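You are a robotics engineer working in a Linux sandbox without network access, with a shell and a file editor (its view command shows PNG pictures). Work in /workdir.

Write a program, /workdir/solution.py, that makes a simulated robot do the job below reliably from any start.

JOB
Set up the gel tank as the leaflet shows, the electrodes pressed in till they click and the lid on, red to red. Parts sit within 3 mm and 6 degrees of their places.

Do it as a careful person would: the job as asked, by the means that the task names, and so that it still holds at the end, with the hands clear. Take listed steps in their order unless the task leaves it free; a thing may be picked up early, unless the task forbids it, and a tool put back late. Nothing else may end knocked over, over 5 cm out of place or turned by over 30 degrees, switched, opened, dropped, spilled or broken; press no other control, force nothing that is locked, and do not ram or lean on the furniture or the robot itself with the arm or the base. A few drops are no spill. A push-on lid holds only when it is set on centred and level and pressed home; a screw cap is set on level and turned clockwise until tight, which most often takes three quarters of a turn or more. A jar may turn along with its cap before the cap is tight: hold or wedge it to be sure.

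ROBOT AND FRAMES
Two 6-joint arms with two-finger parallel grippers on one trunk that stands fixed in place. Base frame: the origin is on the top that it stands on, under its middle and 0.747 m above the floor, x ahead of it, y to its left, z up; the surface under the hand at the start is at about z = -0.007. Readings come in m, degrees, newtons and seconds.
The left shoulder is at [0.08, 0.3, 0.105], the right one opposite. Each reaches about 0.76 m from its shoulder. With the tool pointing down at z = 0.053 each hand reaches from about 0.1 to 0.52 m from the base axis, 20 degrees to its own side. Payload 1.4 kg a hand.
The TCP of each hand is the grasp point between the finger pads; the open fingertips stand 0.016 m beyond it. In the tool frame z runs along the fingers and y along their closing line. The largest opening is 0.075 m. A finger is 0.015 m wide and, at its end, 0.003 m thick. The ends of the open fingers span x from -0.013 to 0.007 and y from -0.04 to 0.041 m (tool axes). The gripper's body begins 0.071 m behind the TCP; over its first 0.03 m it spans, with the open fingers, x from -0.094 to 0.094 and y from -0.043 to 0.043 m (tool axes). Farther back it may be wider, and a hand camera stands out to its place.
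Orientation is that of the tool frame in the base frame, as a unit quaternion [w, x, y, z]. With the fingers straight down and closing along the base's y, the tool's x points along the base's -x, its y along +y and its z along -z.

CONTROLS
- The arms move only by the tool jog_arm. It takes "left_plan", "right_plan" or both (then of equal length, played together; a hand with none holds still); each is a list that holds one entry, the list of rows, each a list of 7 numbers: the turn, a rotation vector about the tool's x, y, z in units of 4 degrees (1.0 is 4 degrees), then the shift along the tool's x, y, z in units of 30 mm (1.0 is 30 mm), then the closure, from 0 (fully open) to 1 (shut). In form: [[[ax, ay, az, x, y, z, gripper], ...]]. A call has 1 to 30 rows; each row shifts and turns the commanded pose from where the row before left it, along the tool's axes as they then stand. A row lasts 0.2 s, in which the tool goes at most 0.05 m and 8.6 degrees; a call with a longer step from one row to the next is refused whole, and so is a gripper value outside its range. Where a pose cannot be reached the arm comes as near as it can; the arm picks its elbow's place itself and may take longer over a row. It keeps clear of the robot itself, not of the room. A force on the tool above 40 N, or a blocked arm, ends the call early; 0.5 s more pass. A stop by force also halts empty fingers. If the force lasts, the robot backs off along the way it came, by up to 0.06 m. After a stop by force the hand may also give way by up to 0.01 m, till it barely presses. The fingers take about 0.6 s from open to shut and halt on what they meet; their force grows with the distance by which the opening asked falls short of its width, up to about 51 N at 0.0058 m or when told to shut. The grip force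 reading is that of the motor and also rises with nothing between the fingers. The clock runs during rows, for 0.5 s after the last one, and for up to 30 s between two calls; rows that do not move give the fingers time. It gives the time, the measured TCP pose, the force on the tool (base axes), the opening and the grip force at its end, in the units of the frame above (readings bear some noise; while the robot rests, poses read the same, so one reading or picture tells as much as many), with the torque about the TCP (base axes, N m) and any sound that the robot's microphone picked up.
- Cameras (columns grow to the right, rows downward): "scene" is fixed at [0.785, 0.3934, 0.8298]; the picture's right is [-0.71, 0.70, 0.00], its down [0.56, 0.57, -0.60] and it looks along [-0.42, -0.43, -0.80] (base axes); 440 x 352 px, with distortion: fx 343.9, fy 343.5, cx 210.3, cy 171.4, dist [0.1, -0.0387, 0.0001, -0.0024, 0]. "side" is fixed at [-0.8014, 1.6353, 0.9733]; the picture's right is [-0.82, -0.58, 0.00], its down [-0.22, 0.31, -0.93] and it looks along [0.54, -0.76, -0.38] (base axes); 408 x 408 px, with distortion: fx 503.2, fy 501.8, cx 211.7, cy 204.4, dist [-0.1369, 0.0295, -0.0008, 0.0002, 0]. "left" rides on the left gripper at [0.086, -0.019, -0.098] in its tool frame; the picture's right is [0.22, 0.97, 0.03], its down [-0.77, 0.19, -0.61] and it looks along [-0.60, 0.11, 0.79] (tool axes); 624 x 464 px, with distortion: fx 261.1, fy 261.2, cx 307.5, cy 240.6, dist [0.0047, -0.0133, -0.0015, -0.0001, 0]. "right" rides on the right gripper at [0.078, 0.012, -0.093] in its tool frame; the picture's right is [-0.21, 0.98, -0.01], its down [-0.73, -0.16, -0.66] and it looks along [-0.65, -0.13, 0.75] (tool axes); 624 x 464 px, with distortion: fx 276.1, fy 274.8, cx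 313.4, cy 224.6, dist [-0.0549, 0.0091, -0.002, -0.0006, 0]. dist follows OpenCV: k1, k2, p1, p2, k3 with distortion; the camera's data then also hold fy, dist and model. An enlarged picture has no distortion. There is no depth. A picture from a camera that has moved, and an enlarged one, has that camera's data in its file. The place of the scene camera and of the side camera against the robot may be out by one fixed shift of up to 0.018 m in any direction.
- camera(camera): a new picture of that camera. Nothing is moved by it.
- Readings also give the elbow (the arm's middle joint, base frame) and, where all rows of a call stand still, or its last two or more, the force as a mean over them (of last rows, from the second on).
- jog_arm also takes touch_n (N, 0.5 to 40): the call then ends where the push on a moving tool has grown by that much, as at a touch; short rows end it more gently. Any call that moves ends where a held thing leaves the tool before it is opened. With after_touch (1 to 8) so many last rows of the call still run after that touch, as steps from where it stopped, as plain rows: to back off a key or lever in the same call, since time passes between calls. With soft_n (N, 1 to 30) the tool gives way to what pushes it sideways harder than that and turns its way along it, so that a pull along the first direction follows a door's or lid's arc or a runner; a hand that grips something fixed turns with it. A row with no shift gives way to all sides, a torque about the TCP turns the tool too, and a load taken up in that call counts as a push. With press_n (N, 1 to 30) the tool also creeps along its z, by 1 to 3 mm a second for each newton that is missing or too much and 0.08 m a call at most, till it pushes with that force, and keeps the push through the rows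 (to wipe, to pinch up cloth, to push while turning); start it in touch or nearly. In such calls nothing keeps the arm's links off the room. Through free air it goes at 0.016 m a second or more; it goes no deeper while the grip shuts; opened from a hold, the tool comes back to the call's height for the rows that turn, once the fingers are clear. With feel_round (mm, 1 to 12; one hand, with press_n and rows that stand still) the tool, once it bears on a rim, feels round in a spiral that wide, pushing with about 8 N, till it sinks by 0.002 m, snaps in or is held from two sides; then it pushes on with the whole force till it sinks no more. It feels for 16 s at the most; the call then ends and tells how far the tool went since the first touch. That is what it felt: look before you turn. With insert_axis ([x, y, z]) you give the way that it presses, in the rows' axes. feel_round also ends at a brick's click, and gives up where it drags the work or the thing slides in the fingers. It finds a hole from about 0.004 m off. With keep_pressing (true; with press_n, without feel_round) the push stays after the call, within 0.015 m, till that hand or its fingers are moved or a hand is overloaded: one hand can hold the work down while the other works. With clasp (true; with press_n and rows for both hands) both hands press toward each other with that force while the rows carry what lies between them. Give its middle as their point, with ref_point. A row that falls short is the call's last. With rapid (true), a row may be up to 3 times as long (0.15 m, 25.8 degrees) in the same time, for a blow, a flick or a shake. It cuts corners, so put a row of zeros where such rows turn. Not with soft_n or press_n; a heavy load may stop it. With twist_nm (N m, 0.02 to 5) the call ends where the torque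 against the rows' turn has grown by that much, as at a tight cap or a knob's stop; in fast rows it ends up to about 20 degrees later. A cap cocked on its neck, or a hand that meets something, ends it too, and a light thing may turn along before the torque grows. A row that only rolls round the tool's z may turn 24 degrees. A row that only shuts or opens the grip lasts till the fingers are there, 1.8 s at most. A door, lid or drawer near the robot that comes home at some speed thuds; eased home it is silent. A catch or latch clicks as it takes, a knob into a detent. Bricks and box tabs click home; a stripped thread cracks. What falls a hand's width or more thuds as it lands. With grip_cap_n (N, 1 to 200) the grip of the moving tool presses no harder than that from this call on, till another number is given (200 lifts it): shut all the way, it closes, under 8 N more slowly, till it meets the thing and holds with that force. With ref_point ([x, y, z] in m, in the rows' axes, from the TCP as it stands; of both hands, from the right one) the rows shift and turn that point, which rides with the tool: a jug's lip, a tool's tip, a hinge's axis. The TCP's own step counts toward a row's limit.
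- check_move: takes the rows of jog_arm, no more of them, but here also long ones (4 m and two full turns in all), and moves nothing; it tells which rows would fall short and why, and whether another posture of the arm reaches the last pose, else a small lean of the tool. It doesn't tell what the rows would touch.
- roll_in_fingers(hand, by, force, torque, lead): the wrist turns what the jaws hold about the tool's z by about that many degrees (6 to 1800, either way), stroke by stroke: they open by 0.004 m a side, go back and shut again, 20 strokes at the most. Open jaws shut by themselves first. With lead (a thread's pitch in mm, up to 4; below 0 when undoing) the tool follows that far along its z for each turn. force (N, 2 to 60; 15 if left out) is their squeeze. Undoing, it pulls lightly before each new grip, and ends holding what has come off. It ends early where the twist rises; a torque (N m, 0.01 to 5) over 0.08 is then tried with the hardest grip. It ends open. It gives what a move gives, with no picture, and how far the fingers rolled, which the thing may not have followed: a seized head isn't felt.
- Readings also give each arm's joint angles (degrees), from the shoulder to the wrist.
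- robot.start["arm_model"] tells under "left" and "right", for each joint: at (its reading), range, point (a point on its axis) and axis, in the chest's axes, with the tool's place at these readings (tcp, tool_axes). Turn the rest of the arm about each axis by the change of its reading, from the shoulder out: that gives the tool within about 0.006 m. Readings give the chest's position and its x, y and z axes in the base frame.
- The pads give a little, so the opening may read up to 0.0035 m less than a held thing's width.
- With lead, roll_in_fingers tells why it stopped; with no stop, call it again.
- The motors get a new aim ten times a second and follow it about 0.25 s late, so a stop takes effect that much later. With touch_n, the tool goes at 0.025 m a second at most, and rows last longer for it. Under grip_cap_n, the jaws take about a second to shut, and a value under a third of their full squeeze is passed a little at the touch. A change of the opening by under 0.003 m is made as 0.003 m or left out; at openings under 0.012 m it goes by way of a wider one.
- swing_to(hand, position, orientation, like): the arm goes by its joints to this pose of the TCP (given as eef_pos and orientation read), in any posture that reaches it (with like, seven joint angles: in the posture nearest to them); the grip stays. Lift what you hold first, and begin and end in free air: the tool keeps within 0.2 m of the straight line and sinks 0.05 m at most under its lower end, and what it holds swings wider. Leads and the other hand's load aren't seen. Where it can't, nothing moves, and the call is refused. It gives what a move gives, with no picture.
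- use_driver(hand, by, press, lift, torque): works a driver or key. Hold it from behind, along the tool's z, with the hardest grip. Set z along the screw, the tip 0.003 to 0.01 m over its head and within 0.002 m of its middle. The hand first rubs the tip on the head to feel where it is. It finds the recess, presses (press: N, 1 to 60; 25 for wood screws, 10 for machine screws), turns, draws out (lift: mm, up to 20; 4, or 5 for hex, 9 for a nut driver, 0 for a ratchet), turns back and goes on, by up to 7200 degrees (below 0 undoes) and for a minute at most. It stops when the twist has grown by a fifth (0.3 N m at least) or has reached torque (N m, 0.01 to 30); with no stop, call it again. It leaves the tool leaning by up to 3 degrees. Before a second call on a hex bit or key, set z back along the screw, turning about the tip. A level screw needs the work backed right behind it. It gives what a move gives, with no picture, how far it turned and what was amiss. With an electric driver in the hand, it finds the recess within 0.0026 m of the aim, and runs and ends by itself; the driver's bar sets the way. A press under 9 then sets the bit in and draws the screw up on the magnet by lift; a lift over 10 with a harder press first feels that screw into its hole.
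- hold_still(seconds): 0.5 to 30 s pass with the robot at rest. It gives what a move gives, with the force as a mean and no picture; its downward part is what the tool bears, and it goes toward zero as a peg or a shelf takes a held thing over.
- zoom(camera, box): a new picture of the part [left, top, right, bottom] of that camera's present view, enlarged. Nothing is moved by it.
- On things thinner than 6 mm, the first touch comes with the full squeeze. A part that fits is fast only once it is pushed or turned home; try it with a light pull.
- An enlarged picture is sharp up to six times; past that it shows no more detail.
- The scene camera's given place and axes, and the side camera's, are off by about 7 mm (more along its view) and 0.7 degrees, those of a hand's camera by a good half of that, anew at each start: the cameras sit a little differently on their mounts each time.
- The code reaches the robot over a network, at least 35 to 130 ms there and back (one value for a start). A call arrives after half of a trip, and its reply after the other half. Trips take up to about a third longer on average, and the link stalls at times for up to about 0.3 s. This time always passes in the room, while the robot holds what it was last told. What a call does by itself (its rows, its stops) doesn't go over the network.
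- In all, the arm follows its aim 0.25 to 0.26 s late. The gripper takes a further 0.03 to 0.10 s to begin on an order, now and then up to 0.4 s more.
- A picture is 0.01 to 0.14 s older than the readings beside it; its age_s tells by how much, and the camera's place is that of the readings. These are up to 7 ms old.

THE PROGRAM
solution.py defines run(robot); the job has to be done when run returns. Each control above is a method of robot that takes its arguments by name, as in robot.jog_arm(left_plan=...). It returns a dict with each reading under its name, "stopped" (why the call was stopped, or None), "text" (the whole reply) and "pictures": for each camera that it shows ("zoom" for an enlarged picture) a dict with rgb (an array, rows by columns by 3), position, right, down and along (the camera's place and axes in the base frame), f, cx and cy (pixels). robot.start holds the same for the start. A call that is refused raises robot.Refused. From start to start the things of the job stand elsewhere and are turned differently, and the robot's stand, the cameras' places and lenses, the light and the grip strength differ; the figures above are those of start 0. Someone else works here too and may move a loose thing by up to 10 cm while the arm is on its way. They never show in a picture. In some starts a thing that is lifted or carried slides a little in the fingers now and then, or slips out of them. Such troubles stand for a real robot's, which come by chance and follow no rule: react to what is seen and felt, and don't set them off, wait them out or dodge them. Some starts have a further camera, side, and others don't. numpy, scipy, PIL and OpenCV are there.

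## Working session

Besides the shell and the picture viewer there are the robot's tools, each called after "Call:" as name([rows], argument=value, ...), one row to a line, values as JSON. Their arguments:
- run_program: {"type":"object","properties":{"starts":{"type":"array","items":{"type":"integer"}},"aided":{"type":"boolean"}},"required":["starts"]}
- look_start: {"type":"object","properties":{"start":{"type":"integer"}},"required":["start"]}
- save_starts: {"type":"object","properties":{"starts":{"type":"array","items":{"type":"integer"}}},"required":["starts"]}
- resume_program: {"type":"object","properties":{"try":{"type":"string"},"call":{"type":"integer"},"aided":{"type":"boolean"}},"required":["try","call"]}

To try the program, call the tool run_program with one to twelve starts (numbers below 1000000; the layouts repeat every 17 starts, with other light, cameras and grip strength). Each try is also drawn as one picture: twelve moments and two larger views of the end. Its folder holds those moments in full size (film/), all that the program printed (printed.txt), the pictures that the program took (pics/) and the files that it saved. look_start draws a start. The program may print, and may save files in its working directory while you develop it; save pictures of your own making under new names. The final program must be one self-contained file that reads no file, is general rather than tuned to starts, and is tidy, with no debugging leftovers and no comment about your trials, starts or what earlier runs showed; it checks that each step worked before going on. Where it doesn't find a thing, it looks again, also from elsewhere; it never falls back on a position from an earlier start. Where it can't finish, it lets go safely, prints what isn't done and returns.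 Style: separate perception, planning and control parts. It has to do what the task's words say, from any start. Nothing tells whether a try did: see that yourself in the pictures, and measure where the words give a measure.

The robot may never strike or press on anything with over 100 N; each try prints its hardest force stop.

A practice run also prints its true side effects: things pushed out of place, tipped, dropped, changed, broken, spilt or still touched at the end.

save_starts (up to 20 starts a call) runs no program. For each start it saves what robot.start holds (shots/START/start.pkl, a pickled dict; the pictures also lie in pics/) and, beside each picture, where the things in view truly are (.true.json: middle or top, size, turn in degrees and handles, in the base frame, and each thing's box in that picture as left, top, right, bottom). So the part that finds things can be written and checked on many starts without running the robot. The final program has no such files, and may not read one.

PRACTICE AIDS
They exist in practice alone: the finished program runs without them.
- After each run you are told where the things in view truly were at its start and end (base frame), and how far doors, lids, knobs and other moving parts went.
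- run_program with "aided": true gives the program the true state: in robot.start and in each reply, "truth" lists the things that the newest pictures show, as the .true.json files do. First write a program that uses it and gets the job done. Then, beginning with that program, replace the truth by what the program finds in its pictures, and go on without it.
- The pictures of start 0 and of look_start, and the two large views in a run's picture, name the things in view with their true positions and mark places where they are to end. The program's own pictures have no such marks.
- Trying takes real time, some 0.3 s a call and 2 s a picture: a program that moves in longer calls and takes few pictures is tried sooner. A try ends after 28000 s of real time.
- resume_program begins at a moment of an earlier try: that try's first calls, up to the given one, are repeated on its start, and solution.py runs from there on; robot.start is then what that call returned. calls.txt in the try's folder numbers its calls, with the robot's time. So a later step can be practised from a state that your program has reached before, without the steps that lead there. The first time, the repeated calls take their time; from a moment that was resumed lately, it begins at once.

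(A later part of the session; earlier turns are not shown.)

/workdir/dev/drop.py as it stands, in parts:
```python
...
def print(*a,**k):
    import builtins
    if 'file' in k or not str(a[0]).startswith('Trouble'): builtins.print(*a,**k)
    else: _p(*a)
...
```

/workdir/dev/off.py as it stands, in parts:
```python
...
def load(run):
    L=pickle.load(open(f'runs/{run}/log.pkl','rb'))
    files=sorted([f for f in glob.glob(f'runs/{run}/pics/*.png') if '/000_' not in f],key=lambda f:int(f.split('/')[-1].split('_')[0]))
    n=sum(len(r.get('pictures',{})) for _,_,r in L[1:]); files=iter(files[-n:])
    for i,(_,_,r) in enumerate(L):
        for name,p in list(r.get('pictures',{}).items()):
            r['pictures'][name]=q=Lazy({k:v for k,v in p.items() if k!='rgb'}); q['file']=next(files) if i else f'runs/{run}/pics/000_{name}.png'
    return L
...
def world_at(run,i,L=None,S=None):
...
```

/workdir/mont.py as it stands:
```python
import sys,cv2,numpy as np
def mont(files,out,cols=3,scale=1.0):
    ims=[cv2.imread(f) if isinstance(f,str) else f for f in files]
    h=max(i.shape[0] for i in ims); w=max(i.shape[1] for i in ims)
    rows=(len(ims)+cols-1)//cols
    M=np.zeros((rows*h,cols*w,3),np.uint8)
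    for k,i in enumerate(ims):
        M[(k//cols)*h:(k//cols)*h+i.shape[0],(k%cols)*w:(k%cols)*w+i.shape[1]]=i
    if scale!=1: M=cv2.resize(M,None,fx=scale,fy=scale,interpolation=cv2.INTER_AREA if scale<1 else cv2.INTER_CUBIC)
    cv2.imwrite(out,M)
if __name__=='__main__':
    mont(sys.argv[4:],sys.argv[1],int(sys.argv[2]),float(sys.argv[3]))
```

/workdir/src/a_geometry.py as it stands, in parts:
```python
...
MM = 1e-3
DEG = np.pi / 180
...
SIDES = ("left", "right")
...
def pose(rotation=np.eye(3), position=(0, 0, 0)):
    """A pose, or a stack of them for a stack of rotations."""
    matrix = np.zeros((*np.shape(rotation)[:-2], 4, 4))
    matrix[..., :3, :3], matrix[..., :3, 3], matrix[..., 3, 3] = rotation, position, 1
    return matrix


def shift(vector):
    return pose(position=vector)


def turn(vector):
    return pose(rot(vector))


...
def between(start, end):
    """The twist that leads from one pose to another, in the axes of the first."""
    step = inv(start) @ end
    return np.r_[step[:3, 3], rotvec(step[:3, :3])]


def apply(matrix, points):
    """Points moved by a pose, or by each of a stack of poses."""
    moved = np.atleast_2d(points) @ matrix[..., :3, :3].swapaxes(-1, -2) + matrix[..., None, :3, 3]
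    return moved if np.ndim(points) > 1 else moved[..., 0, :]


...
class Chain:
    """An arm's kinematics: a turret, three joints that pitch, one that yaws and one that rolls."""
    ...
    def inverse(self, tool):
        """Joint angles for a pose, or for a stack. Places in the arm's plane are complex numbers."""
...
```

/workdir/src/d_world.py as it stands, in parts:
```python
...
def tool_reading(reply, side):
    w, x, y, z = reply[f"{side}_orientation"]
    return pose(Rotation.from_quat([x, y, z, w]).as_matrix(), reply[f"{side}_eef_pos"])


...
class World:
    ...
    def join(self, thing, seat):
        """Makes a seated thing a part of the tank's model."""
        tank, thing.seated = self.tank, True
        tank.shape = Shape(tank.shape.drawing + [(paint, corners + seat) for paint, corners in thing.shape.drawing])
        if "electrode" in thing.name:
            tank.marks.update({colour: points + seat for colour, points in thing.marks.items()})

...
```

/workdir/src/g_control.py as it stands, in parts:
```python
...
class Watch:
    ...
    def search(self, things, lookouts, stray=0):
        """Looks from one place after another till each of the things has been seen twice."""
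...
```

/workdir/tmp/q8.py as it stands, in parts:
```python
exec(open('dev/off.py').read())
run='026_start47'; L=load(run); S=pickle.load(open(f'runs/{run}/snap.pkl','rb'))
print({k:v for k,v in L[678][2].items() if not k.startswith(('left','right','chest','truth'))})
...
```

```bash
cd /workdir; cat src/d_world.py src/e_leaflet.py; cat dev/off.py ev.sh build.sh
```

```text
# ==================================================================================================
# Perception: one belief about the things and the arms
# ==================================================================================================

class Belief:
    """A joint Gaussian over named vectors and poses, kept by an extended Kalman filter."""

    def __init__(self):
        self.mean, self.slots, self.covariance = {}, {}, np.zeros((0, 0))

    def __getitem__(self, key):
        return self.mean[key]

    @staticmethod
    def _plus(value, step):
        return value @ twist(step) if value.ndim == 2 else value + step

    @staticmethod
    def _minus(value, base):
        return between(base, value) if value.ndim == 2 else value - base

    def _linearise(self, function, keys):
        """The value of a function that reads these entries, and its derivative."""
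        value, step = function(), 1e-6
        slope = np.zeros((len(self._minus(value, value)), len(self.covariance)))
        for key in keys:
            mean = self.mean[key]
            for slot, nudge in zip(self.slots[key], np.eye(len(self.slots[key])) * step):
                self.mean[key] = self._plus(mean, nudge)
                slope[:, slot] = self._minus(function(), value) / step
            self.mean[key] = mean
        return value, slope

    def _new_axes(self, step):
        """The matrix that takes small changes over into the axes that the poses have after a step."""
        return block_diag(*[np.kron(np.eye(2), rot(-step[self.slots[key][3:]])) if mean.ndim == 2
                            else np.eye(len(mean)) for key, mean in self.mean.items()])

    def deviation(self, key):
        return np.sqrt(np.diag(self.covariance)[self.slots[key]])

    def predict(self, function, keys):
        value, slope = self._linearise(function, keys)
        return value, slope @ self.covariance @ slope.T

    def assign(self, key, function, keys, noise):
        """Makes an entry, new or old, a function of other entries plus noise."""
        if key not in self.slots:
            self.slots[key] = len(self.covariance) + np.arange(len(noise))
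            self.covariance = block_diag(self.covariance, noise)
        value, slope = self._linearise(function, keys)
        change = np.eye(len(self.covariance))
        change[self.slots[key]] = slope
        self.mean[key], self.covariance = value, change @ self.covariance @ change.T
        self.loosen(key, noise)

    def put(self, key, value, noise):
        self.assign(key, lambda: np.array(value, float), [], noise)

    def loosen(self, key, noise):
        self.covariance[np.ix_(self.slots[key], self.slots[key])] += noise

    def observe(self, error, keys, noise, gate=np.inf):
        """Takes in that error() is zero but for noise, unless that is over gate sigmas off."""
        before, step = dict(self.mean), np.zeros(len(self.covariance))
        for _ in range(2):
            value, slope = self._linearise(error, keys)
            slope = slope @ self._new_axes(step)
            surprise = slope @ step - value
            weighting = inv(slope @ self.covariance @ slope.T + noise)
            gain = self.covariance @ slope.T @ weighting
            step = gain @ surprise
            self.mean = {key: self._plus(mean, step[self.slots[key]]) for key, mean in before.items()}
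        if surprise @ weighting @ surprise > gate ** 2:
            self.mean = before
            return False
        kept, gain = (self._new_axes(step) @ each for each in (np.eye(len(step)) - gain @ slope, gain))
        self.covariance = kept @ self.covariance @ kept.T + gain @ noise @ gain.T
        return True


def tool_reading(reply, side):
    w, x, y, z = reply[f"{side}_orientation"]
    return pose(Rotation.from_quat([x, y, z, w]).as_matrix(), reply[f"{side}_eef_pos"])


class Hand:
    """Where a hand and its camera truly are, given the readings and what is known of their errors:
    an offset in each joint, a fixed shift, the camera's seat, and play that changes with posture,
    the more so the larger the shift is."""

    PLAY = spread(.8, .25)
    REST = np.radians([0, 25, 74, 81, 90, 0])

    def __init__(self, side, start, belief):
        self.side, self.belief = side, belief
        self.chain = Chain(start["arm_model"][side], np.array(start["chest position"]))
        self.keys = [(side, name) for name in ("offsets", "shift", "play", "mount")]
        self.offsets, self.shift, self.play, self.mount = self.keys
        self.joints = self.chain.inverse(tool_reading(start, side))
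        self.opening = start[f"{side}_width"]
        self.first_picture = Picture(start["pictures"][side])
        self.read_mount = inv(tool_reading(start, side)) @ self.first_picture.place
        belief.put(self.offsets, np.zeros(6), np.diag(np.radians([.5, .4, .6, 3.5, 2.5, 2.5]) ** 2))
        belief.assign(self.shift, self._levelling_shift, [self.offsets], np.eye(3) * (2.5 * MM) ** 2)
        belief.put(self.play, np.zeros(6), self.PLAY)
        belief.put(self.mount, self.read_mount, spread(4.5, .3))
        self._find_fingers()

    def _levelling_shift(self):
        """Readings put the fingertips about right in the rest posture, whatever the offsets."""
        off = self.chain.forward(self.REST + self.belief[self.offsets])
        return (self.chain.forward(self.REST) - off)[:3, 3]

    def _find_fingers(self):
        def fingers():
            return inv(self.belief[self.mount])
        for _ in range(2):
            guess, doubt = self.belief.predict(fingers, [self.mount])
            fit = fit_shape(self.first_picture, self.fingers(), guess, doubt + spread(.5, 0), [])
            if fit:
                self.belief.observe(lambda: between(fit.place, fingers()) - fit.pull, [self.mount],
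                                    inv(fit.information) + spread(.3, .2))

    def fingers(self, scale=1):
        return finger_shape(round(self.opening / MM), round(scale, 2))

    @lru_cache(None)
    def hull(self, opening):
        """The whole hand with its camera and wrist, with the fingers so many millimetres apart."""
        camera = apply(self.read_mount, block(22, 22, (-25, 2)) * MM) / MM
        return Shape([*finger_shape(opening).drawing, *PALM.drawing,
                      ("black", camera), ("black", block(45, 45, (-220, -110)))])

    def seems_snagged(self, picture):
        """Whether the picture shows something of a strong colour right against a fingertip."""
        tips = apply(inv(self.belief[self.mount]), block(4, self.opening / MM / 2, (14, 19)) * MM)
        _, saturation, brightness = picture.hsv[picture.index(picture.project(tips))].T
        return ((saturation > .35) & (brightness > .2)).any()

    def take_reading(self, reply):
        joints = self.chain.inverse(tool_reading(reply, self.side))
        kept = np.exp(-norm(joints - self.joints) / (60 * DEG) - .005)
        drift = np.r_[.2 * self.belief[self.shift], 0, 0, 0]
        self.belief.assign(self.play, lambda: self.belief[self.play] * kept, [self.play],
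                           (self.PLAY + np.outer(drift, drift)) * (1 - kept ** 2))
        self.joints, self.opening = joints, reply[f"{self.side}_width"]

    def tool(self, joints=None):
        """The true pose of the tool, now or at other joint readings."""
        joints, play = self.joints if joints is None else joints, self.belief[self.play]
        plain = self.chain.forward(joints + self.belief[self.offsets])
        return shift(self.belief[self.shift] + play[:3]) @ plain @ turn(play[3:])

    def camera(self):
        return self.tool() @ self.belief[self.mount]

    def joints_for(self, tool):
        """The joint readings at which the tool truly has this pose."""
        play = self.belief[self.play]
        plain = shift(-self.belief[self.shift] - play[:3]) @ tool @ turn(-play[3:])
        return self.chain.inverse(plain) - self.belief[self.offsets]

    def margin(self, tool):
        """How far inside the arm's limits a pose is; below zero if it is out of reach."""
        joints = self.joints_for(tool)
        offsets, doubt = self.belief[self.offsets], 2 * self.belief.deviation(self.offsets)
        return np.min([self.chain.margin(joints + off) for off in (0, offsets - doubt, offsets + doubt)], 0)


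class World:
    """Where the things are. The pose of a held thing is kept against the hand that holds it."""

    def __init__(self, start):
        self.belief = Belief()
        self.belief.put("scale", [.97], np.eye(1) * .04 ** 2)
        self.belief.put("table", [0.], np.eye(1) * (7 * MM) ** 2)
        self.hands = {side: Hand(side, start, self.belief) for side in SIDES}
        self.things = make_kit()
        self.tank = self.things["tank"]
        self.last_seen = {}
        for key in (*self.things.values(), "board"):
            self.belief.put(key, np.eye(4), spread(1000, 180))

    @property
    def scale(self):
        return self.belief["scale"][0]

    @property
    def table(self):
        return self.belief["table"][0]

    @property
    def board(self):
        return self.belief["board"]

    def fix_board(self):
        """Notes that the kit's board lies as the tank does, which stands on it."""
        self.belief.assign("board", lambda: self.place(self.tank), [self.tank], spread(.1, .1))

    def state(self, thing):
        """All that looking for a thing may change."""
        return dict(self.belief.mean), self.belief.covariance.copy(), dict(vars(thing))

    def restore(self, thing, state):
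        mean, covariance, record = state
        self.belief.mean, self.belief.covariance = dict(mean), covariance.copy()
        vars(thing).update(record)

    def loose(self):
        return [thing for thing in self.things.values() if not thing.seated]

    def known(self):
        return [thing for thing in self.loose() if thing.sightings]

    def whereabouts(self):
        """The poses of the loose things that have been seen; of the lost ones, where they were last."""
        lost = {thing: place for thing, place in self.last_seen.items() if not thing.seated}
        return {**lost, **{thing: self.place(thing) for thing in self.known()}}

    def load(self, hand):
        return next((thing for thing in self.things.values() if thing.holder is hand), None)

    def keys(self, thing):
        """The belief's entries that a thing's pose depends on."""
        return [thing, *(thing.holder.keys if thing.holder else [])]

    @staticmethod
    def frame(holder):
        return holder.tool() if holder else np.eye(4)

    def place(self, thing):
        return self.frame(thing.holder) @ self.belief[thing]

    def corners(self, thing, place=None):
        return apply(self.place(thing) if place is None else place, thing.shape.corners * self.scale)

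    def hand_over(self, thing, holder, noise):
        """Lets a thing ride with another holder from where it is now."""
        former, keys = thing.holder, self.keys(thing)
        thing.holder = holder
        self.belief.assign(thing, lambda: inv(self.frame(holder)) @ self.frame(former) @ self.belief[thing],
                           {*keys, *self.keys(thing)}, noise)

    def clamp(self, thing, hand, tab):
        """Notes that the fingers have shut on a tab, which centres it and turns it square to them."""
        self.hand_over(thing, hand, spread(1 + tab.closing, 2 - tab.closing))

        def askew():
            middle = apply(self.belief[thing], tab.middle * MM * self.scale)
            return np.r_[middle[1], (self.belief[thing][:3, :3] @ tab.closing)[::2]]
        self.belief.observe(askew, [thing], np.diag([.4 * MM, .5 * DEG, .5 * DEG]) ** 2)

    def leave_in_tank(self, thing, seat):
        """Notes that a thing was let go in its seat (millimetres, in the tank's axes)."""
        thing.holder, thing.misses = None, 0
        self.belief.assign(thing, lambda: self.place(self.tank) @ shift(seat * MM * self.scale),
                           [self.tank, "scale"], spread(.5, .6))

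    def join(self, thing, seat):
        """Makes a seated thing a part of the tank's model."""
        tank, thing.seated = self.tank, True
        tank.shape = Shape(tank.shape.drawing + [(paint, corners + seat) for paint, corners in thing.shape.drawing])
        if "electrode" in thing.name:
            tank.marks.update({colour: points + seat for colour, points in thing.marks.items()})

    def doubt(self, thing, millimetres, degrees):
        """Allows for a thing having been shifted and turned on the table."""
        upright = inv(block_diag(*[self.place(thing)[:3, :3]] * 2))
        self.belief.loosen(thing, upright @ spread(millimetres * (X + Y), degrees * Z) @ upright.T)

    def forget(self, thing):
        if thing.sightings > 1:
            self.last_seen[thing] = self.place(thing)
        thing.holder, thing.sightings = None, 0

    def seen_from(self, hand, thing):
        """Where the thing's model has to be, in the camera's axes, to look like the thing."""
        return rescaled(inv(hand.camera()) @ self.place(thing), 1 / self.scale)

    def expect(self, hand, thing):
        return self.belief.predict(lambda: self.seen_from(hand, thing),
                                   {"scale", *hand.keys, *self.keys(thing)})

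    def box(self, hand, picture, thing):
        """The top left and bottom right corner of the thing in a picture."""
        pixels = picture.project(apply(self.seen_from(hand, thing), thing.shape.corners))
        return np.array([pixels.min(0), pixels.max(0)])

    def screens(self, hand, picture, thing):
        """The shapes that may hide a thing or lie behind it."""
        hands = [(shape, rescaled(inv(hand.camera()) @ each.tool(), 1 / self.scale))
                 for each in self.hands.values() if each in (hand, thing.holder)
                 for shape in (each.fingers(self.scale), PALM)]
        low, high = self.box(hand, picture, thing)
        boxes = [(other, self.box(hand, picture, other)) for other in self.known() if other is not thing]
        return hands + [(other.shape, self.seen_from(hand, other))
                        for other, box in boxes if (box[0] < high).all() and (box[1] > low).all()]

    def showing(self, hand, picture, thing, points):
        """The pixels of those points of a thing that nothing else should hide."""
        points = apply(self.seen_from(hand, thing), points)
        pixels = picture.project(points)
        return pixels[picture.holds(pixels) & (transparency(self.screens(hand, picture, thing), points) > .4)]

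    def exposure(self, hand, picture, thing):
        """The share of a thing that should show in a picture."""
        points = thing.shape.samples.point[::5]
        return len(self.showing(hand, picture, thing, points)) / len(points)

    def exposure_from(self, tool, hand, thing):
        """The share of a thing that would show with the hand in this pose."""
        present, hand.joints = hand.joints, hand.joints_for(tool)
        share = self.exposure(hand, hand.first_picture, thing)
        hand.joints = present
        return share

    def lacks_colour(self, hand, picture, thing):
        """Whether marks of a thing that are in plain view fail to have their colour. Grey is
        left out, as bare metal may look anything from black to white."""
        marks = [(colour, self.showing(hand, picture, thing, points * MM))
                 for colour, points in thing.marks.items() if colour != "grey"]
        return any(len(pixels) > 3 and picture.is_coloured(colour, pixels).mean() < .2 for colour, pixels in marks)

    def take_in(self, hand, thing, fit, gate=6):
        """Corrects the belief by a fit. The farther off a thing is, the less its distance counts."""
        ray = fit.place[:3, 3] @ fit.place[:3, :3]
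        farness = max(1, norm(ray) / .2) ** 2
        noise = inv(fit.information) * 2 + spread(.15 * farness, .12 * farness)
        noise[:3, :3] += np.outer(ray, ray) * (.1 * ray @ ray) ** 2
        return self.belief.observe(lambda: between(fit.place, self.seen_from(hand, thing)) - fit.pull,
                                   {"scale", *hand.keys, *self.keys(thing)}, noise, gate)

    def convincing(self, thing, fit, caution=0):
        """Whether a fit shows the thing. Less is asked where the fingers feel that it is there."""
        least = Thing.least_quality if thing.holder else thing.least_quality
        return fit is not None and fit.quality > least + caution + 3 / fit.extent

    def track(self, hand, picture, thing):
        """Looks for a thing about where it should be, and tells whether it is there."""
        exposure = self.exposure(hand, picture, thing)
        if exposure < .2:
            return False
        guess, doubt = self.expect(hand, thing)
        fit = fit_shape(picture, thing.shape, guess, doubt + spread(.3, .2), self.screens(hand, picture, thing))
        if fit is None:
            return False
        before = self.state(thing)
        if self.convincing(thing, fit) and self.take_in(hand, thing, fit) \
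                and (self.convincing(thing, fit, .2) or not self.lacks_colour(hand, picture, thing)):
            thing.misses, viewpoint = 0, hand.camera()[:3, 3]
            if norm(viewpoint - thing.last_viewpoint) > 35 * MM:
                thing.sightings, thing.last_viewpoint = thing.sightings + 1, viewpoint
            return True
        self.restore(thing, before)
        thing.misses += exposure > .4 if thing.sightings == 1 else exposure > .7 and fit.extent > 45
        return False

    def suppose(self, thing, place, tumbled):
        """Starts the belief about a thing anew: it is near this pose, on the table unless tumbled."""
        height, tilt = (.3, .15) if thing is self.tank else (15, 15) if tumbled else (4, 2)
        axes = block_diag(place[:3, :3], place[:3, :3])
        level = self.table
        thing.holder, thing.sightings, thing.misses = None, 1, 0
        self.belief.assign(thing, lambda: shift((self.table - level) * Z) @ place, ["table"],
                           axes.T @ spread((50, 50, height), (tilt, tilt, 20)) @ axes)

    def others(self, thing):
        """The shapes and poses of the things that stand around, all measured in the kit's scale."""
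        return [(other.shape, rescaled(self.place(other), 1 / self.scale))
                for other in self.known() if other is not thing and not other.holder]

    def is_vacant(self, thing, places):
        """For each pose on the table, whether the thing would stand clear of all others there."""
        middle = (thing.shape.low + thing.shape.high) / 2 * [1, 1, .8]
        probes = apply(places, middle + np.outer(np.linspace(-.8, .8, 9), thing.shape.high * Y))
        vacant = np.ones(len(places), bool)
        for shape, place in self.others(thing):
            inside = apply(inv(place), probes)
            vacant &= ~((inside > shape.low - 2 * MM) & (inside < shape.high + 2 * MM)).all(-1).any(-1)
        return vacant

    def is_possible(self, thing, tumbled):
        """Whether there is room for a thing where it is believed to be. Tumbled, it may lie on others."""
        own = rescaled(self.place(thing), 1 / self.scale)
        if not tumbled:
            return self.is_vacant(thing, own[None])[0]
        points = apply(own, thing.shape.samples.point)
        return all((shape.gaps(apply(inv(place), points)) < MM).mean() < .3 for shape, place in self.others(thing))

    def try_place(self, hand, picture, thing, place, tumbled):
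        """Supposes a thing to be about at this pose, and tells how well the picture bears that out."""
        self.suppose(thing, place, tumbled)
        guess, doubt = self.expect(hand, thing)
        ray = unit(guess[:3, 3] @ guess[:3, :3])
        aim = block_diag((np.eye(3) - np.outer(ray, ray)) / (4 * MM) ** 2, np.eye(3) / ((4 + 4 * tumbled) * DEG) ** 2)
        fit = fit_shape(picture, thing.shape, guess, inv(inv(doubt) + aim), self.screens(hand, picture, thing))
        if self.convincing(thing, fit, .07 * (thing.is_drab + tumbled)) \
                and colour_match(picture, thing, fit.place) > .35 and self.take_in(hand, thing, fit, gate=4.5) \
                and self.exposure(hand, picture, thing) > .5 and self.is_possible(thing, tumbled):
            score = fit.quality - 3 / fit.extent - .03 * tumbled
            if thing.has_bright_face and thing in self.last_seen:
                return score * (face_match(picture, thing.shape, fit.place[None], 40)[0] - .3 * tumbled)
            return score
        return 0

    def guesses(self, hand, picture, thing, stray):
        """Poses in which the picture may show a thing, and whether it is tumbled in each. Given how
        far a part may have strayed from where it was lost, it may also lie anyhow, and on other things."""
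        camera, shape, table = rescaled(hand.camera(), 1 / self.scale), thing.shape, self.table / self.scale
        eye, lines = camera[:3, 3], unit(picture.rays(picture.segments)) @ camera[:3, :3].T
        lines = lines[(lines[..., 2] < -.55).all(1)]

        def nearby(places):
            if stray and thing in self.last_seen:
                places = places[norm(places[:, :2, 3] * self.scale - self.last_seen[thing][:2, 3], axis=1) < stray]
            return inv(camera) @ places
        upright = poses_on_lines(lines, eye, shape, shift(table * Z))
        rankings = [best_matches(picture, thing, nearby(upright[self.is_vacant(thing, upright)]), 4000)]
        if thing.tabs and stray:
            rolls = (0, 25, 50, 72, 90, 108, 130, 155, 180) if thing.is_thin else (0, -18, 18)
            restings = [shape.resting(rot(slope * DEG * X) @ rot(roll * DEG * Y), table + height * MM)
                        for roll in rolls for slope in (0, -18, 18, -40, 40) for height in (0, 14, 30, 50, 70)]
            batches = (nearby(poses_on_lines(lines, eye, shape, resting)) for resting in restings)
            rankings.append(fallen_matches(picture, thing, batches))
        return [(rescaled(camera @ guess, self.scale), bool(kind))
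                for kind, ranking in enumerate(rankings) for guess in distinct(*ranking, 8)]

    def detect(self, hand, picture, thing, stray=0):
        """Looks for a thing all over a picture, and tells whether it is there."""
        best_score = 0
        best = before = self.state(thing)
        for place, tumbled in self.guesses(hand, picture, thing, stray):
            score = self.try_place(hand, picture, thing, place, tumbled)
            if score > best_score:
                thing.last_viewpoint = hand.camera()[:3, 3]
                best_score, best = score, self.state(thing)
            self.restore(thing, before)
        self.restore(thing, best)
        return best_score > 0

    def follow(self, hand, picture):
        """Follows the known things in a picture, forgets those that are gone, returns those it shows.
        If most of them are amiss at once, it is the belief as a whole that is too sure of itself."""
        misses = {thing: thing.misses for thing in self.known()}
        seen = {thing for thing in misses if self.track(hand, picture, thing)}
        missed = [thing for thing in misses if thing.misses > misses[thing]]
        if len(missed) > max(2, len(seen)):
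            self.belief.covariance *= 6
            seen |= {thing for thing in missed if self.track(hand, picture, thing)}
        for thing in missed:
            if not thing.holder and thing.misses > min(thing.sightings, 3):
                self.forget(thing)
        return seen


# ==================================================================================================
# Perception: the leaflet
# ==================================================================================================

def patches(picture, colour):
    """The middles and areas of the patches of one colour."""
    mask = picture.is_coloured(colour) & (picture.hsv[..., 1] > .4)
    mask = cv2.morphologyEx(mask.astype(np.uint8), cv2.MORPH_CLOSE, np.ones((3, 3)))
    _, _, stats, middles = cv2.connectedComponentsWithStats(mask)
    return [(middle, area) for middle, area in zip(middles[1:], stats[1:, cv2.CC_STAT_AREA]) if area > 40]


def drawn_combs(world, hand, picture):
    """Each drawing of the three combs close together in a row: its size, and the combs' colours from
    the tank's black end, which the leaflet draws on the left, to its red end."""
    boxes = [world.box(hand, picture, thing) for thing in world.known() if set(thing.marks) & set(TEETH)]
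    for trio in itertools.product(*(patches(picture, colour) for colour in TEETH)):
        middles, areas = map(np.array, zip(*trio))
        ranks = np.argsort(-bearing(picture.rays(middles) @ hand.camera()[:3, :3].T))
        first, second = np.diff(middles[ranks], axis=0) / np.sqrt(areas.mean())
        in_a_row = norm(first - second) < .45 and 1.2 < norm(first + second) < 4
        real = any(((middles > low) & (middles < high)).all(1).any() for low, high in boxes)
        if in_a_row and not real and areas.min() > areas.max() / 2.5:
            yield areas.min(), [list(TEETH)[rank] for rank in ranks]
import os,sys,glob,pickle,time,json; sys.path[:0]=['dev','.']
for f in sorted(glob.glob('src/*.py')): exec(compile(open(f).read(),f,'exec'))
np.set_printoptions(suppress=True,linewidth=200)
from mont import mont
def load(run):
    L=pickle.load(open(f'runs/{run}/log.pkl','rb'))
    files=sorted([f for f in glob.glob(f'runs/{run}/pics/*.png') if '/000_' not in f],key=lambda f:int(f.split('/')[-1].split('_')[0]))
    n=sum(len(r.get('pictures',{})) for _,_,r in L[1:]); files=iter(files[-n:])
    for i,(_,_,r) in enumerate(L):
        for name,p in list(r.get('pictures',{}).items()):
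            r['pictures'][name]=q=Lazy({k:v for k,v in p.items() if k!='rgb'}); q['file']=next(files) if i else f'runs/{run}/pics/000_{name}.png'
    return L
class Lazy(dict):
    def __missing__(s,k):
        if k!='rgb': raise KeyError(k)
        return cv2.imread(s['file'])[...,::-1].copy()
NAMES={'gel tank':'tank','gel tray':'tray','gel tank lid':'lid','casting gate':'gate','red electrode':'red electrode','black electrode':'black electrode',**{f'{c} gel comb':f'{c} comb' for c in('blue','green','orange')}}
def truths(replies):
    out={}
    for r in replies:
        new={}
        for t in r.get('truth') or []:
            if t['name'] in NAMES: new.setdefault(NAMES[t['name']],[]).append(t)
        for k,v in new.items():
            if len(v)>=len(out.get(k,[])): out[k]=v
    return out
def error(W,th,TT):
    T=W.place(th); c=apply(T,(th.shape.high*Z)/2*W.scale); ts=TT.get('gate' if 'gate' in th.name else th.name)
    if not ts: return np.full(4,np.nan)
    t=min(ts,key=lambda t:norm(c-t['centre'])); m=180 if th.reversible else 360
    return np.r_[(c-t['centre'])*1e3,(np.degrees(bearing(T[:3,0]))-t['yaw']+m/2)%m-m/2]
def overlay(W,hand,P,z=1,things=None):
    im=cv2.resize(P.rgb[...,::-1],None,fx=z,fy=z,interpolation=cv2.INTER_CUBIC)
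    tool=inv(W.belief[hand.mount])
    for o in [Outline(P,th.shape,W.seen_from(hand,th),W.screens(hand,P,th)) for th in things or W.known()]+[Outline(P,hand.fingers(),tool,[])]:
        for u,a in zip(o.pixels,o.along):
            p=(u+.5)*z-.5; cv2.line(im,tuple(((p-a*1.)*16).astype(int)),tuple(((p+a*1.)*16).astype(int)),(255,0,255),1,cv2.LINE_AA,4)
    return im
def crop_fit(P,shape,T,others=(),size=460,label=''):
    o=Outline(P,shape,T,others); o.search(3); s,_=o.matcher(.8)(np.zeros(len(o.weight)))
    lo=np.maximum(o.pixels.min(0)-6,0).astype(int); hi=np.minimum(o.pixels.max(0)+6,P.size).astype(int); z=size/(hi-lo).max()
    im=cv2.resize(P.rgb[lo[1]:hi[1],lo[0]:hi[0],::-1],None,fx=z,fy=z,interpolation=cv2.INTER_CUBIC)
    for u,a,v,w in zip(o.pixels,o.along,s,o.weight):
        p=(u-lo+.5)*z-.5; a=a*(.5+3*w); cv2.line(im,tuple(((p-a)*16).astype(int)),tuple(((p+a)*16).astype(int)),(0,255,255) if v>.3 else (255,0,255),1,cv2.LINE_AA,4)
    cv2.putText(im,label+' %.2f/%d'%(s@o.weight/o.weight.sum(),o.weight.sum()),(3,15),0,.5,(0,0,255),2)
    return im
def world_at(run,i,L=None,S=None):
    L=L or load(run); d=(S or pickle.load(open(f'runs/{run}/snap.pkl','rb')))[('w',i)]; W=World(L[0][2])
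    W.belief.mean=dict(zip(W.belief.mean,d['mean'])); W.belief.covariance=d['cov'].copy()
    if 'board' not in W.belief.mean: del W.belief.slots['board']; W.fix_board()
    for s,(j,o) in d['hands'].items(): W.hands[s].joints,W.hands[s].opening=j,o
    for n,r in d['things'].items(): vars(W.things[n]).update(r,holder=r['holder'] and W.hands[r['holder']],shape=Shape(r['shape']))
    W.last_seen={W.things[n]:p for n,p in d['last'].items()}
    h=W.hands[L[i][1]['camera']]
    return W,h,Picture(L[i][2]['pictures'][h.side])
#!/bin/sh
# ev.sh RUN [from]: events
for d in runs/$1*/; do echo "== $d"; grep -E "DROP|SHOVE|GRASP|Trouble|HOME|BLOCKED|PUT|found" $d/trace.txt | awk -v a=${2:-50} '$1>a' | sed 's/Trouble with the [a-z ]*:/!/; s/  */ /g; s/\(HOME [a-z]*\).*/\1/; s/ electrode//; s/ comb//; s/ gate//' | grep -v '! drop' | cut -c1-70 | tr '\n' ';' | cut -c1-${3:-2500}; echo; done
#!/bin/sh
# ./build.sh [final | drop P]
cd /workdir; cat src/*.py > solution.py
[ "$1" = final ] || cat dev/trace.py >> solution.py
[ "$1" = drop ] && { echo "_P_DROP=$2"; cat dev/drop.py; } >> solution.py
[ "$1" = final ] || cat dev/logger.py >> solution.py
python3 -m py_compile solution.py
```

```bash
cd /workdir; export OMP_NUM_THREADS=1; cat > tmp/q9.py <<'E'
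exec(open('dev/off.py').read())
def meas(c,j):
    upper, lower = np.diff(c.points[1:4], axis=0) @ c.plane
    _, _, elbow, pitch, _, roll = np.moveaxis(j - c.at, -1, 0)
    body = (apply(c.home, -95 * MM * Z) - c.points[3]) @ c.plane
    body = body+80 * MM * np.cos(roll) * (c.home[:3, 0] @ c.plane)
    body = upper+(lower + body * np.exp(-1j * pitch)) * np.exp(-1j * elbow)
    return abs(body)*1e3
run='026_start47'; L=load(run); S=pickle.load(open(f'runs/{run}/snap.pkl','rb'))
W,h,P=world_at(run,684,L,S)
print(h.chain.points)
for i in (677,678,712,732,752): print(i,meas(h.chain,h.chain.inverse(tool_reading(L[i][2],'right'))), L[i][2]['text'][:300].replace('\n',' '))
for d in sorted(glob.glob('runs/02[0146]_*')):
    L=pickle.load(open(d+'/log.pkl','rb')); out=[]
    for s in SIDES:
        c=Chain(L[0][2]['arm_model'][s],np.array(L[0][2]['chest position'])); j=c.inverse(np.array([tool_reading(r,s) for _,_,r in L if 'left_joint angles' in r]))
        out.append(round(meas(c,j).min()))
    print(d[5:],out,end='; ')
E
python3 tmp/q9.py
```

```text
[[ 0.06   -0.3     0.064 ]
 [ 0.0707 -0.3169  0.1049]
 [ 0.0752 -0.3238  0.3688]
 [ 0.2103 -0.5367  0.3617]
 [ 0.2318 -0.5706  0.288 ]
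 [ 0.2105 -0.5377  0.2524]]Traceback (most recent call last):
  File "/workdir/tmp/q9.py", line 12, in <module>
    for i in (677,678,712,732,752): print(i,meas(h.chain,h.chain.inverse(tool_reading(L[i][2],'right'))), L[i][2]['text'][:300].replace('\n',' '))
                                                                                                          ~~~~~~~^^^^^^^^
KeyError: 'text'
```

```bash
cd /workdir; export OMP_NUM_THREADS=1; sed -i "s/, L\[i\]\[2\]\['text'\].*)$/)/" tmp/q9.py; python3 tmp/q9.py; sed -n 677,682p runs/026_start47/calls.txt | cut -c1-300
```

```text
[[ 0.06   -0.3     0.064 ]
 [ 0.0707 -0.3169  0.1049]
 [ 0.0752 -0.3238  0.3688]
 [ 0.2103 -0.5367  0.3617]
 [ 0.2318 -0.5706  0.288 ]
 [ 0.2105 -0.5377  0.2524]]
677 155.91322624882946
678 128.29077001983384
712 126.20922396292642
732 128.84956917493258
752 128.23542570856347
020_start40 [206, 192]; 020_start41 [167, 119]; 020_start44 [197, 99]; 020_start51 [149, 149]; 020_start52 [205, 149]; 020_start53 [206, 150]; 020_start54 [207, 150]; 020_start55 [175, 108]; 021_start41 [164, 51]; 021_start42 [175, 154]; 021_start43 [172, 122]; 024_start56 [207, 142]; 024_start57 [205, 190]; 024_start58 [166, 118]; 024_start59 [177, 149]; 024_start60 [202, 123]; 024_start61 [205, 100]; 024_start62 [205, 149]; 024_start64 [179, 170]; 026_start43 [202, 119]; 026_start47 [180, 125]; 026_start49 [145, 108]; 677 951.9 s jog_arm
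678 953.4 s jog_arm
679 954.2 s jog_arm
680 955.0 s jog_arm
681 955.7 s jog_arm
682 956.5 s jog_arm
```

```bash
cd /workdir; export OMP_NUM_THREADS=1; python3 - <<'E'
exec(open('dev/off.py').read())
L=pickle.load(open('runs/026_start47/log.pkl','rb'))
for i in range(676,684):
    r=L[i][2]
    if 'right_joint angles' in r: print(i,r['right_joint angles'],r['right_eef_pos'],r['right_orientation'],r['right_wrist_force'],r['stopped'], len(L[i][1].get('right_plan',[[]])[0]), np.round(np.sum(L[i][1].get('right_plan',[[[0]]])[0],0),2))
print([k for k in L[678][2]])
E
```

```text
677 [-10.6, -18.5, 0.0, 122.2, 77.5, 89.5, -9.7] [0.1966, -0.3316, 0.1163] [-0.01, 0.008, 1.0, 0.006] [-0.2, -1.0, 0.3] None 5 [-0.15 -0.04  0.    0.01  1.42  0.05  2.51]
678 [-10.9, -17.4, 0.0, 132.2, 66.3, 89.5, -9.9] [0.1969, -0.3326, 0.0692] [-0.009, 0.01, 1.0, 0.006] [0.1, -0.6, 1.4] None 7 [ 0.03  0.02 -0.02 -0.1  -0.12  2.27  3.51]
679 [-10.9, -17.4, 0.0, 132.2, 66.3, 89.5, -9.9] [0.1968, -0.3326, 0.0692] [-0.009, 0.01, 1.0, 0.006] [0.8, -0.2, 0.3] None 3 [ 0.05  0.03 -0.12 -0.    0.    0.64  1.51]
680 [-10.9, -17.4, 0.0, 132.2, 66.3, 89.5, -9.9] [0.1968, -0.3326, 0.0692] [-0.009, 0.01, 1.0, 0.006] [1.1, 0.6, 0.1] None 3 [ 0.03  0.03 -0.06 -0.   -0.    0.64  1.51]
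681 [-10.9, -17.4, 0.0, 132.2, 66.3, 89.5, -9.9] [0.1968, -0.3326, 0.0692] [-0.009, 0.01, 1.0, 0.006] [0.8, -0.2, 0.4] None 3 [ 0.01  0.03 -0.06 -0.    0.01  0.64  1.51]
682 [-10.9, -17.4, 0.0, 132.2, 66.3, 89.5, -9.9] [0.1968, -0.3326, 0.0692] [-0.009, 0.01, 1.0, 0.006] [-0.4, 1.1, 0.6] None 3 [ 0.01  0.03 -0.06 -0.    0.01  0.64  1.51]
683 [-10.9, -17.4, 0.0, 132.2, 66.3, 89.5, -9.9] [0.1968, -0.3326, 0.0692] [-0.009, 0.01, 1.0, 0.006] [0.0, -0.9, 0.8] None 3 [ 0.01  0.03 -0.06 -0.    0.01  0.64  1.51]
['stopped', 't', 'left_eef_pos', 'left_orientation', 'left_wrist_force', 'left_ft_torque', 'left_width', 'left_grip_force', 'left_joint angles', 'left_elbow', 'right_eef_pos', 'right_orientation', 'right_wrist_force', 'right_ft_torque', 'right_width', 'right_grip_force', 'right_joint angles', 'right_elbow', 'right hand out of reach, approached as far as the arm can', "right joints allow a turn about the tool's z of", 'chest position', 'chest axes', 'truth', 'pictures']
```

```bash
cd /workdir; export OMP_NUM_THREADS=1; python3 - <<'E'
exec(open('dev/off.py').read())
L=pickle.load(open('runs/026_start47/log.pkl','rb'))
print(L[0][2]['arm_model']['right']['range'])
for i in (678,679,712):
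    print({k:v for k,v in L[i][2].items() if 'reach' in k})
from collections import Counter
for d in sorted(glob.glob('runs/02[0146]_*')):
    L=pickle.load(open(d+'/log.pkl','rb'))
    c=[(i,str(v)[:150],r[k.split()[0]+'_joint angles']) for i,(_,_,r) in enumerate(L) for k,v in r.items() if 'reach' in k]
    print(d,len(c),c[:2])
E
```

```text
[[-148.0, 173.0], [-88.0, 118.0], [0.0, 0.0], [2.0, 175.0], [-88.0, 88.0], [2.0, 178.0], [-118.0, 118.0]]
{'right hand out of reach, approached as far as the arm can': "row 5 (row 5: the arm would meet the robot's body; short by 0.009 m and 0.0 degrees)"}
{'right hand out of reach, approached as far as the arm can': "row 1 (row 1: the arm would meet the robot's body; short by 0.01 m and 0.0 degrees)"}
{'right hand out of reach, approached as far as the arm can': "row 1 (row 1: the arm would meet the robot's body; short by 0.004 m and 0.0 degrees)"}
runs/020_start40 0 []
runs/020_start41 0 []
runs/020_start44 0 []
runs/020_start51 0 []
runs/020_start52 0 []
runs/020_start53 0 []
runs/020_start54 0 []
runs/020_start55 0 []
runs/021_start41 10 [(362, "row 18 (row 18: the arm would meet the robot's body; short by 0.001 m and 4.0 degrees)", [-19.1, -43.2, 0.0, 134.3, 60.5, 78.3, -20.0]), (417, "row 26 (row 26: the arm would meet the robot's body; short by 0.002 m and 5.0 degrees)", [-51.6, -47.7, 0.0, 145.5, 71.0, 63.6, 88.6])]
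runs/021_start42 0 []
runs/021_start43 0 []
runs/024_start56 0 []
runs/024_start57 0 []
runs/024_start58 0 []
runs/024_start59 0 []
runs/024_start60 0 []
runs/024_start61 0 []
runs/024_start62 0 []
runs/024_start64 0 []
runs/026_start43 0 []
runs/026_start47 78 [(678, "row 5 (row 5: the arm would meet the robot's body; short by 0.009 m and 0.0 degrees)", [-10.9, -17.4, 0.0, 132.2, 66.3, 89.5, -9.9]), (679, "row 1 (row 1: the arm would meet the robot's body; short by 0.01 m and 0.0 degrees)", [-10.9, -17.4, 0.0, 132.2, 66.3, 89.5, -9.9])]
runs/026_start49 0 []
```

```bash
cd /workdir; cat src/a_geometry.py > solution.py; cat >> solution.py <<'E'

import pickle
def tool_reading(reply, side):
    w, x, y, z = reply[f"{side}_orientation"]
    return pose(Rotation.from_quat([x, y, z, w]).as_matrix(), reply[f"{side}_eef_pos"])
def pointing_down(position, heading):
    return shift(position) @ turn(heading * Z) @ turn(np.pi * Y)
def run(robot):
    T0=tool_reading(robot.start,'right'); out=[]
    for heading in (0,90):
      for y in (-.38,-.33,-.28,-.22,-.16,-.1,0):
        for x in (.15,.17,.19,.21,.23):
            at=T0; rows=[]
            for z in (.2,.16,.13,.11,.09,.08,.07,.06,.05,.04,.03,.02,.01):
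                T=pointing_down((x,y,z),heading*DEG); s=between(at,T); at=T
                rows.append([*s[3:]/(4*DEG),*s[:3]/(30*MM),.5])
            r=robot.check_move(right_plan=[np.array(rows).tolist()])
            out.append((heading,y,x,r['text']))
    pickle.dump(out,open('probe.pkl','wb'))
E
```

```text
(no output)
```

Call:
run_program(starts=[47], aided=true)

```text
start 47: the program ran to its end; ended at 3 s after 70 calls; force stops 0; side effects: ts shirt is still touched; picture: runs/027_start47/film.png
truly, at the start (base frame, m): gel tray middle [0.5, -0.296, 0.023], turned 15.0 degrees; casting gate middle [0.384, -0.429, 0.027], turned -65.0 degrees; casting gate middle [0.39, -0.46, 0.027], turned 99.0 degrees; blue gel comb middle [0.282, -0.41, 0.028], turned -88.0 degrees; green gel comb middle [0.28, -0.322, 0.028], turned -89.0 degrees; orange gel comb middle [0.272, -0.352, 0.024], turned 83.0 degrees; gel tank lid middle [0.391, 0.091, 0.031], turned 98.0 degrees; black electrode middle [0.268, 0.106, 0.04], turned -88.0 degrees; red electrode middle [0.269, 0.043, 0.04], turned 92.0 degrees; teal lab t-shirt middle [0.318, 0.378, 0.042], its own corners (two of the hem, then the upper outer ends) [[0.356, 0.476, -0.002], [0.339, 0.445, -0.002], [0.274, 0.474, 0.028], [0.288, 0.473, 0.001]], the middle of its top edge [0.298, 0.318, 0.075], 13% lying open; gel tank leaflet middle [0.599, 0.188, 0.129], turned -90.0 degrees; small gel pack middle [0.151, -0.623, -0.179]; yellow tube case middle [0.268, -0.562, -0.178], turned -75.0 degrees; teal sample box right side middle [0.279, -0.514, -0.187], turned to 0.0 degrees (shut 90.0, open 0.0); teal sample box inner wall middle [0.14, -0.404, -0.187], turned to 0.0 degrees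 (shut 90.0, open 0.0); teal sample box front wall middle [0.191, -0.403, -0.187], turned to -0.0 degrees (shut 90.0, open 0.0)
truly, at the end (base frame, m): gel tray middle [0.5, -0.296, 0.023], turned 15.0 degrees; casting gate middle [0.384, -0.429, 0.027], turned -65.0 degrees; casting gate middle [0.39, -0.46, 0.027], turned 99.0 degrees; blue gel comb middle [0.282, -0.41, 0.028], turned -88.0 degrees; green gel comb middle [0.28, -0.322, 0.028], turned -89.0 degrees; orange gel comb middle [0.272, -0.352, 0.024], turned 83.0 degrees; gel tank lid middle [0.391, 0.091, 0.031], turned 98.0 degrees; black electrode middle [0.268, 0.106, 0.04], turned -88.0 degrees; red electrode middle [0.269, 0.043, 0.04], turned 92.0 degrees; teal lab t-shirt middle [0.318, 0.378, 0.042], its own corners (two of the hem, then the upper outer ends) [[0.356, 0.476, -0.002], [0.339, 0.445, -0.002], [0.274, 0.474, 0.028], [0.288, 0.473, 0.001]], the middle of its top edge [0.298, 0.318, 0.075], 13% lying open; gel tank leaflet middle [0.599, 0.188, 0.129], turned -90.0 degrees; small gel pack middle [0.151, -0.623, -0.179]; yellow tube case middle [0.268, -0.562, -0.178], turned -75.0 degrees; teal sample box right side middle [0.279, -0.514, -0.187], turned to 0.0 degrees (shut 90.0, open 0.0); teal sample box inner wall middle [0.14, -0.404, -0.187], turned to 0.0 degrees (shut 90.0, open 0.0); teal sample box front wall middle [0.191, -0.403, -0.187], turned to -0.0 degrees (shut 90.0, open 0.0)
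truly, parts that move: teal sample box right side turns from 90 (shut) to 0 (open) degrees: 0 at the start, 0 to 0 on the way, 0 at the end; teal sample box inner wall turns from 90 (shut) to 0 (open) degrees: 0 at the start, 0 to 0 on the way, 0 at the end; teal sample box front wall turns from 90 (shut) to 0 (open) degrees: -0 at the start, -0 to -0 on the way, -0 at the end
```

```bash
cd /workdir; python3 - <<'E'
import pickle,re
o=pickle.load(open('runs/027_start47/probe.pkl','rb'))
print(o[5][3][:900])
zs=(.2,.16,.13,.11,.09,.08,.07,.06,.05,.04,.03,.02,.01)
for k in range(0,len(o),5):
    print(o[k][:2],[ (x,''.join('X' if re.search(rf'row {i+1}\b',t) else '.' for i in range(13))) for _,_,x,t in o[k:k+5]])
E
```

```text
right hand would fall short: row 1, 2, 5, 6, 7, 8, 9, 10, 11, 12, 13 (row 1: joint 4 at its end (1 is at the shoulder); short by 0.094 m and 0.0 degrees; no clear posture reaches the last pose from here)
(0, -0.38) [(0.15, 'X............'), (0.17, 'X............'), (0.19, 'X............'), (0.21, 'X............'), (0.23, 'X............')]
(0, -0.33) [(0.15, 'X............'), (0.17, 'X............'), (0.19, 'X............'), (0.21, 'X............'), (0.23, 'X............')]
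(0, -0.28) [(0.15, 'X............'), (0.17, 'X............'), (0.19, 'X............'), (0.21, 'X............'), (0.23, 'X............')]
(0, -0.22) [(0.15, 'X............'), (0.17, 'X............'), (0.19, 'X............'), (0.21, 'X............'), (0.23, 'X............')]
(0, -0.16) [(0.15, 'X............'), (0.17, 'X............'), (0.19, 'X............'), (0.21, 'X............'), (0.23, 'X............')]
(0, -0.1) [(0.15, 'X............'), (0.17, 'X............'), (0.19, 'X............'), (0.21, 'X............'), (0.23, 'X............')]
(0, 0) [(0.15, 'X............'), (0.17, 'X............'), (0.19, 'X............'), (0.21, 'X............'), (0.23, 'X............')]
(90, -0.38) [(0.15, 'X............'), (0.17, 'X............'), (0.19, 'X............'), (0.21, 'X............'), (0.23, 'X............')]
(90, -0.33) [(0.15, 'X............'), (0.17, 'X............'), (0.19, 'X............'), (0.21, 'X............'), (0.23, 'X............')]
(90, -0.28) [(0.15, 'X............'), (0.17, 'X............'), (0.19, 'X............'), (0.21, 'X............'), (0.23, 'X............')]
(90, -0.22) [(0.15, 'X............'), (0.17, 'X............'), (0.19, 'X............'), (0.21, 'X............'), (0.23, 'X............')]
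(90, -0.16) [(0.15, 'X............'), (0.17, 'X............'), (0.19, 'X............'), (0.21, 'X............'), (0.23, 'X............')]
(90, -0.1) [(0.15, 'X............'), (0.17, 'X............'), (0.19, 'X............'), (0.21, 'X............'), (0.23, 'X............')]
(90, 0) [(0.15, 'X............'), (0.17, 'X............'), (0.19, 'X............'), (0.21, 'X............'), (0.23, 'X............')]
```

```bash
cd /workdir; python3 - <<'E'
import pickle,re
o=pickle.load(open('runs/027_start47/probe.pkl','rb'))
def f(t):
    m=re.search(r'short: row ([\d, ]+)',t); s=set(map(int,m.group(1).replace(',',' ').split())) if m else set()
    return ''.join('X' if i+1 in s else '.' for i in range(13))
for k in range(0,len(o),5):
    print(o[k][:2],[ f(t) for _,_,x,t in o[k:k+5]])
print(o[4][3])
E
```

```text
(0, -0.38) ['XX......XXXXX', 'X........XXXX', 'X..........XX', 'X............', 'X............']
(0, -0.33) ['XX..XXXXXXXXX', 'XX...XXXXXXXX', 'X.....XXXXXXX', 'X.......XXXXX', 'X............']
(0, -0.28) ['XX....XXXXXXX', 'XX....XXXXXXX', 'X.......XXXXX', 'X..........XX', 'X............']
(0, -0.22) ['XX...........', 'XX...........', 'X............', 'X............', 'X............']
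(0, -0.16) ['XX...........', 'XX...........', 'X............', 'X............', 'X............']
(0, -0.1) ['XX...........', 'X............', 'X............', 'X............', 'X............']
(0, 0) ['X............', 'X............', 'X............', 'X............', 'X............']
(90, -0.38) ['XXXXXXXXXXXXX', 'XX..XXXXXXXXX', 'XX......XXXXX', 'XX...........', 'X............']
(90, -0.33) ['XXXXXXXXXXXXX', 'XXX.XXXXXXXXX', 'XX......XXXXX', 'XX...........', 'X............']
(90, -0.28) ['XXXXXXXXXXXXX', 'XXX.XXXXXXXXX', 'XX...........', 'XX...........', 'X............']
(90, -0.22) ['XXXXXXXXXXXXX', 'XX...........', 'XX...........', 'X............', 'X............']
(90, -0.16) ['XXXXXXXXXXXXX', 'XX...........', 'X............', 'X............', 'X............']
(90, -0.1) ['XX...........', 'X............', 'X............', 'X............', 'X............']
(90, 0) ['X............', 'X............', 'X............', 'X............', 'XX...........']
right hand would fall short: row 1 (row 1: joint 4 at its end (1 is at the shoulder); short by 0.052 m and 0.0 degrees; another posture of the arm reaches the last pose)
```

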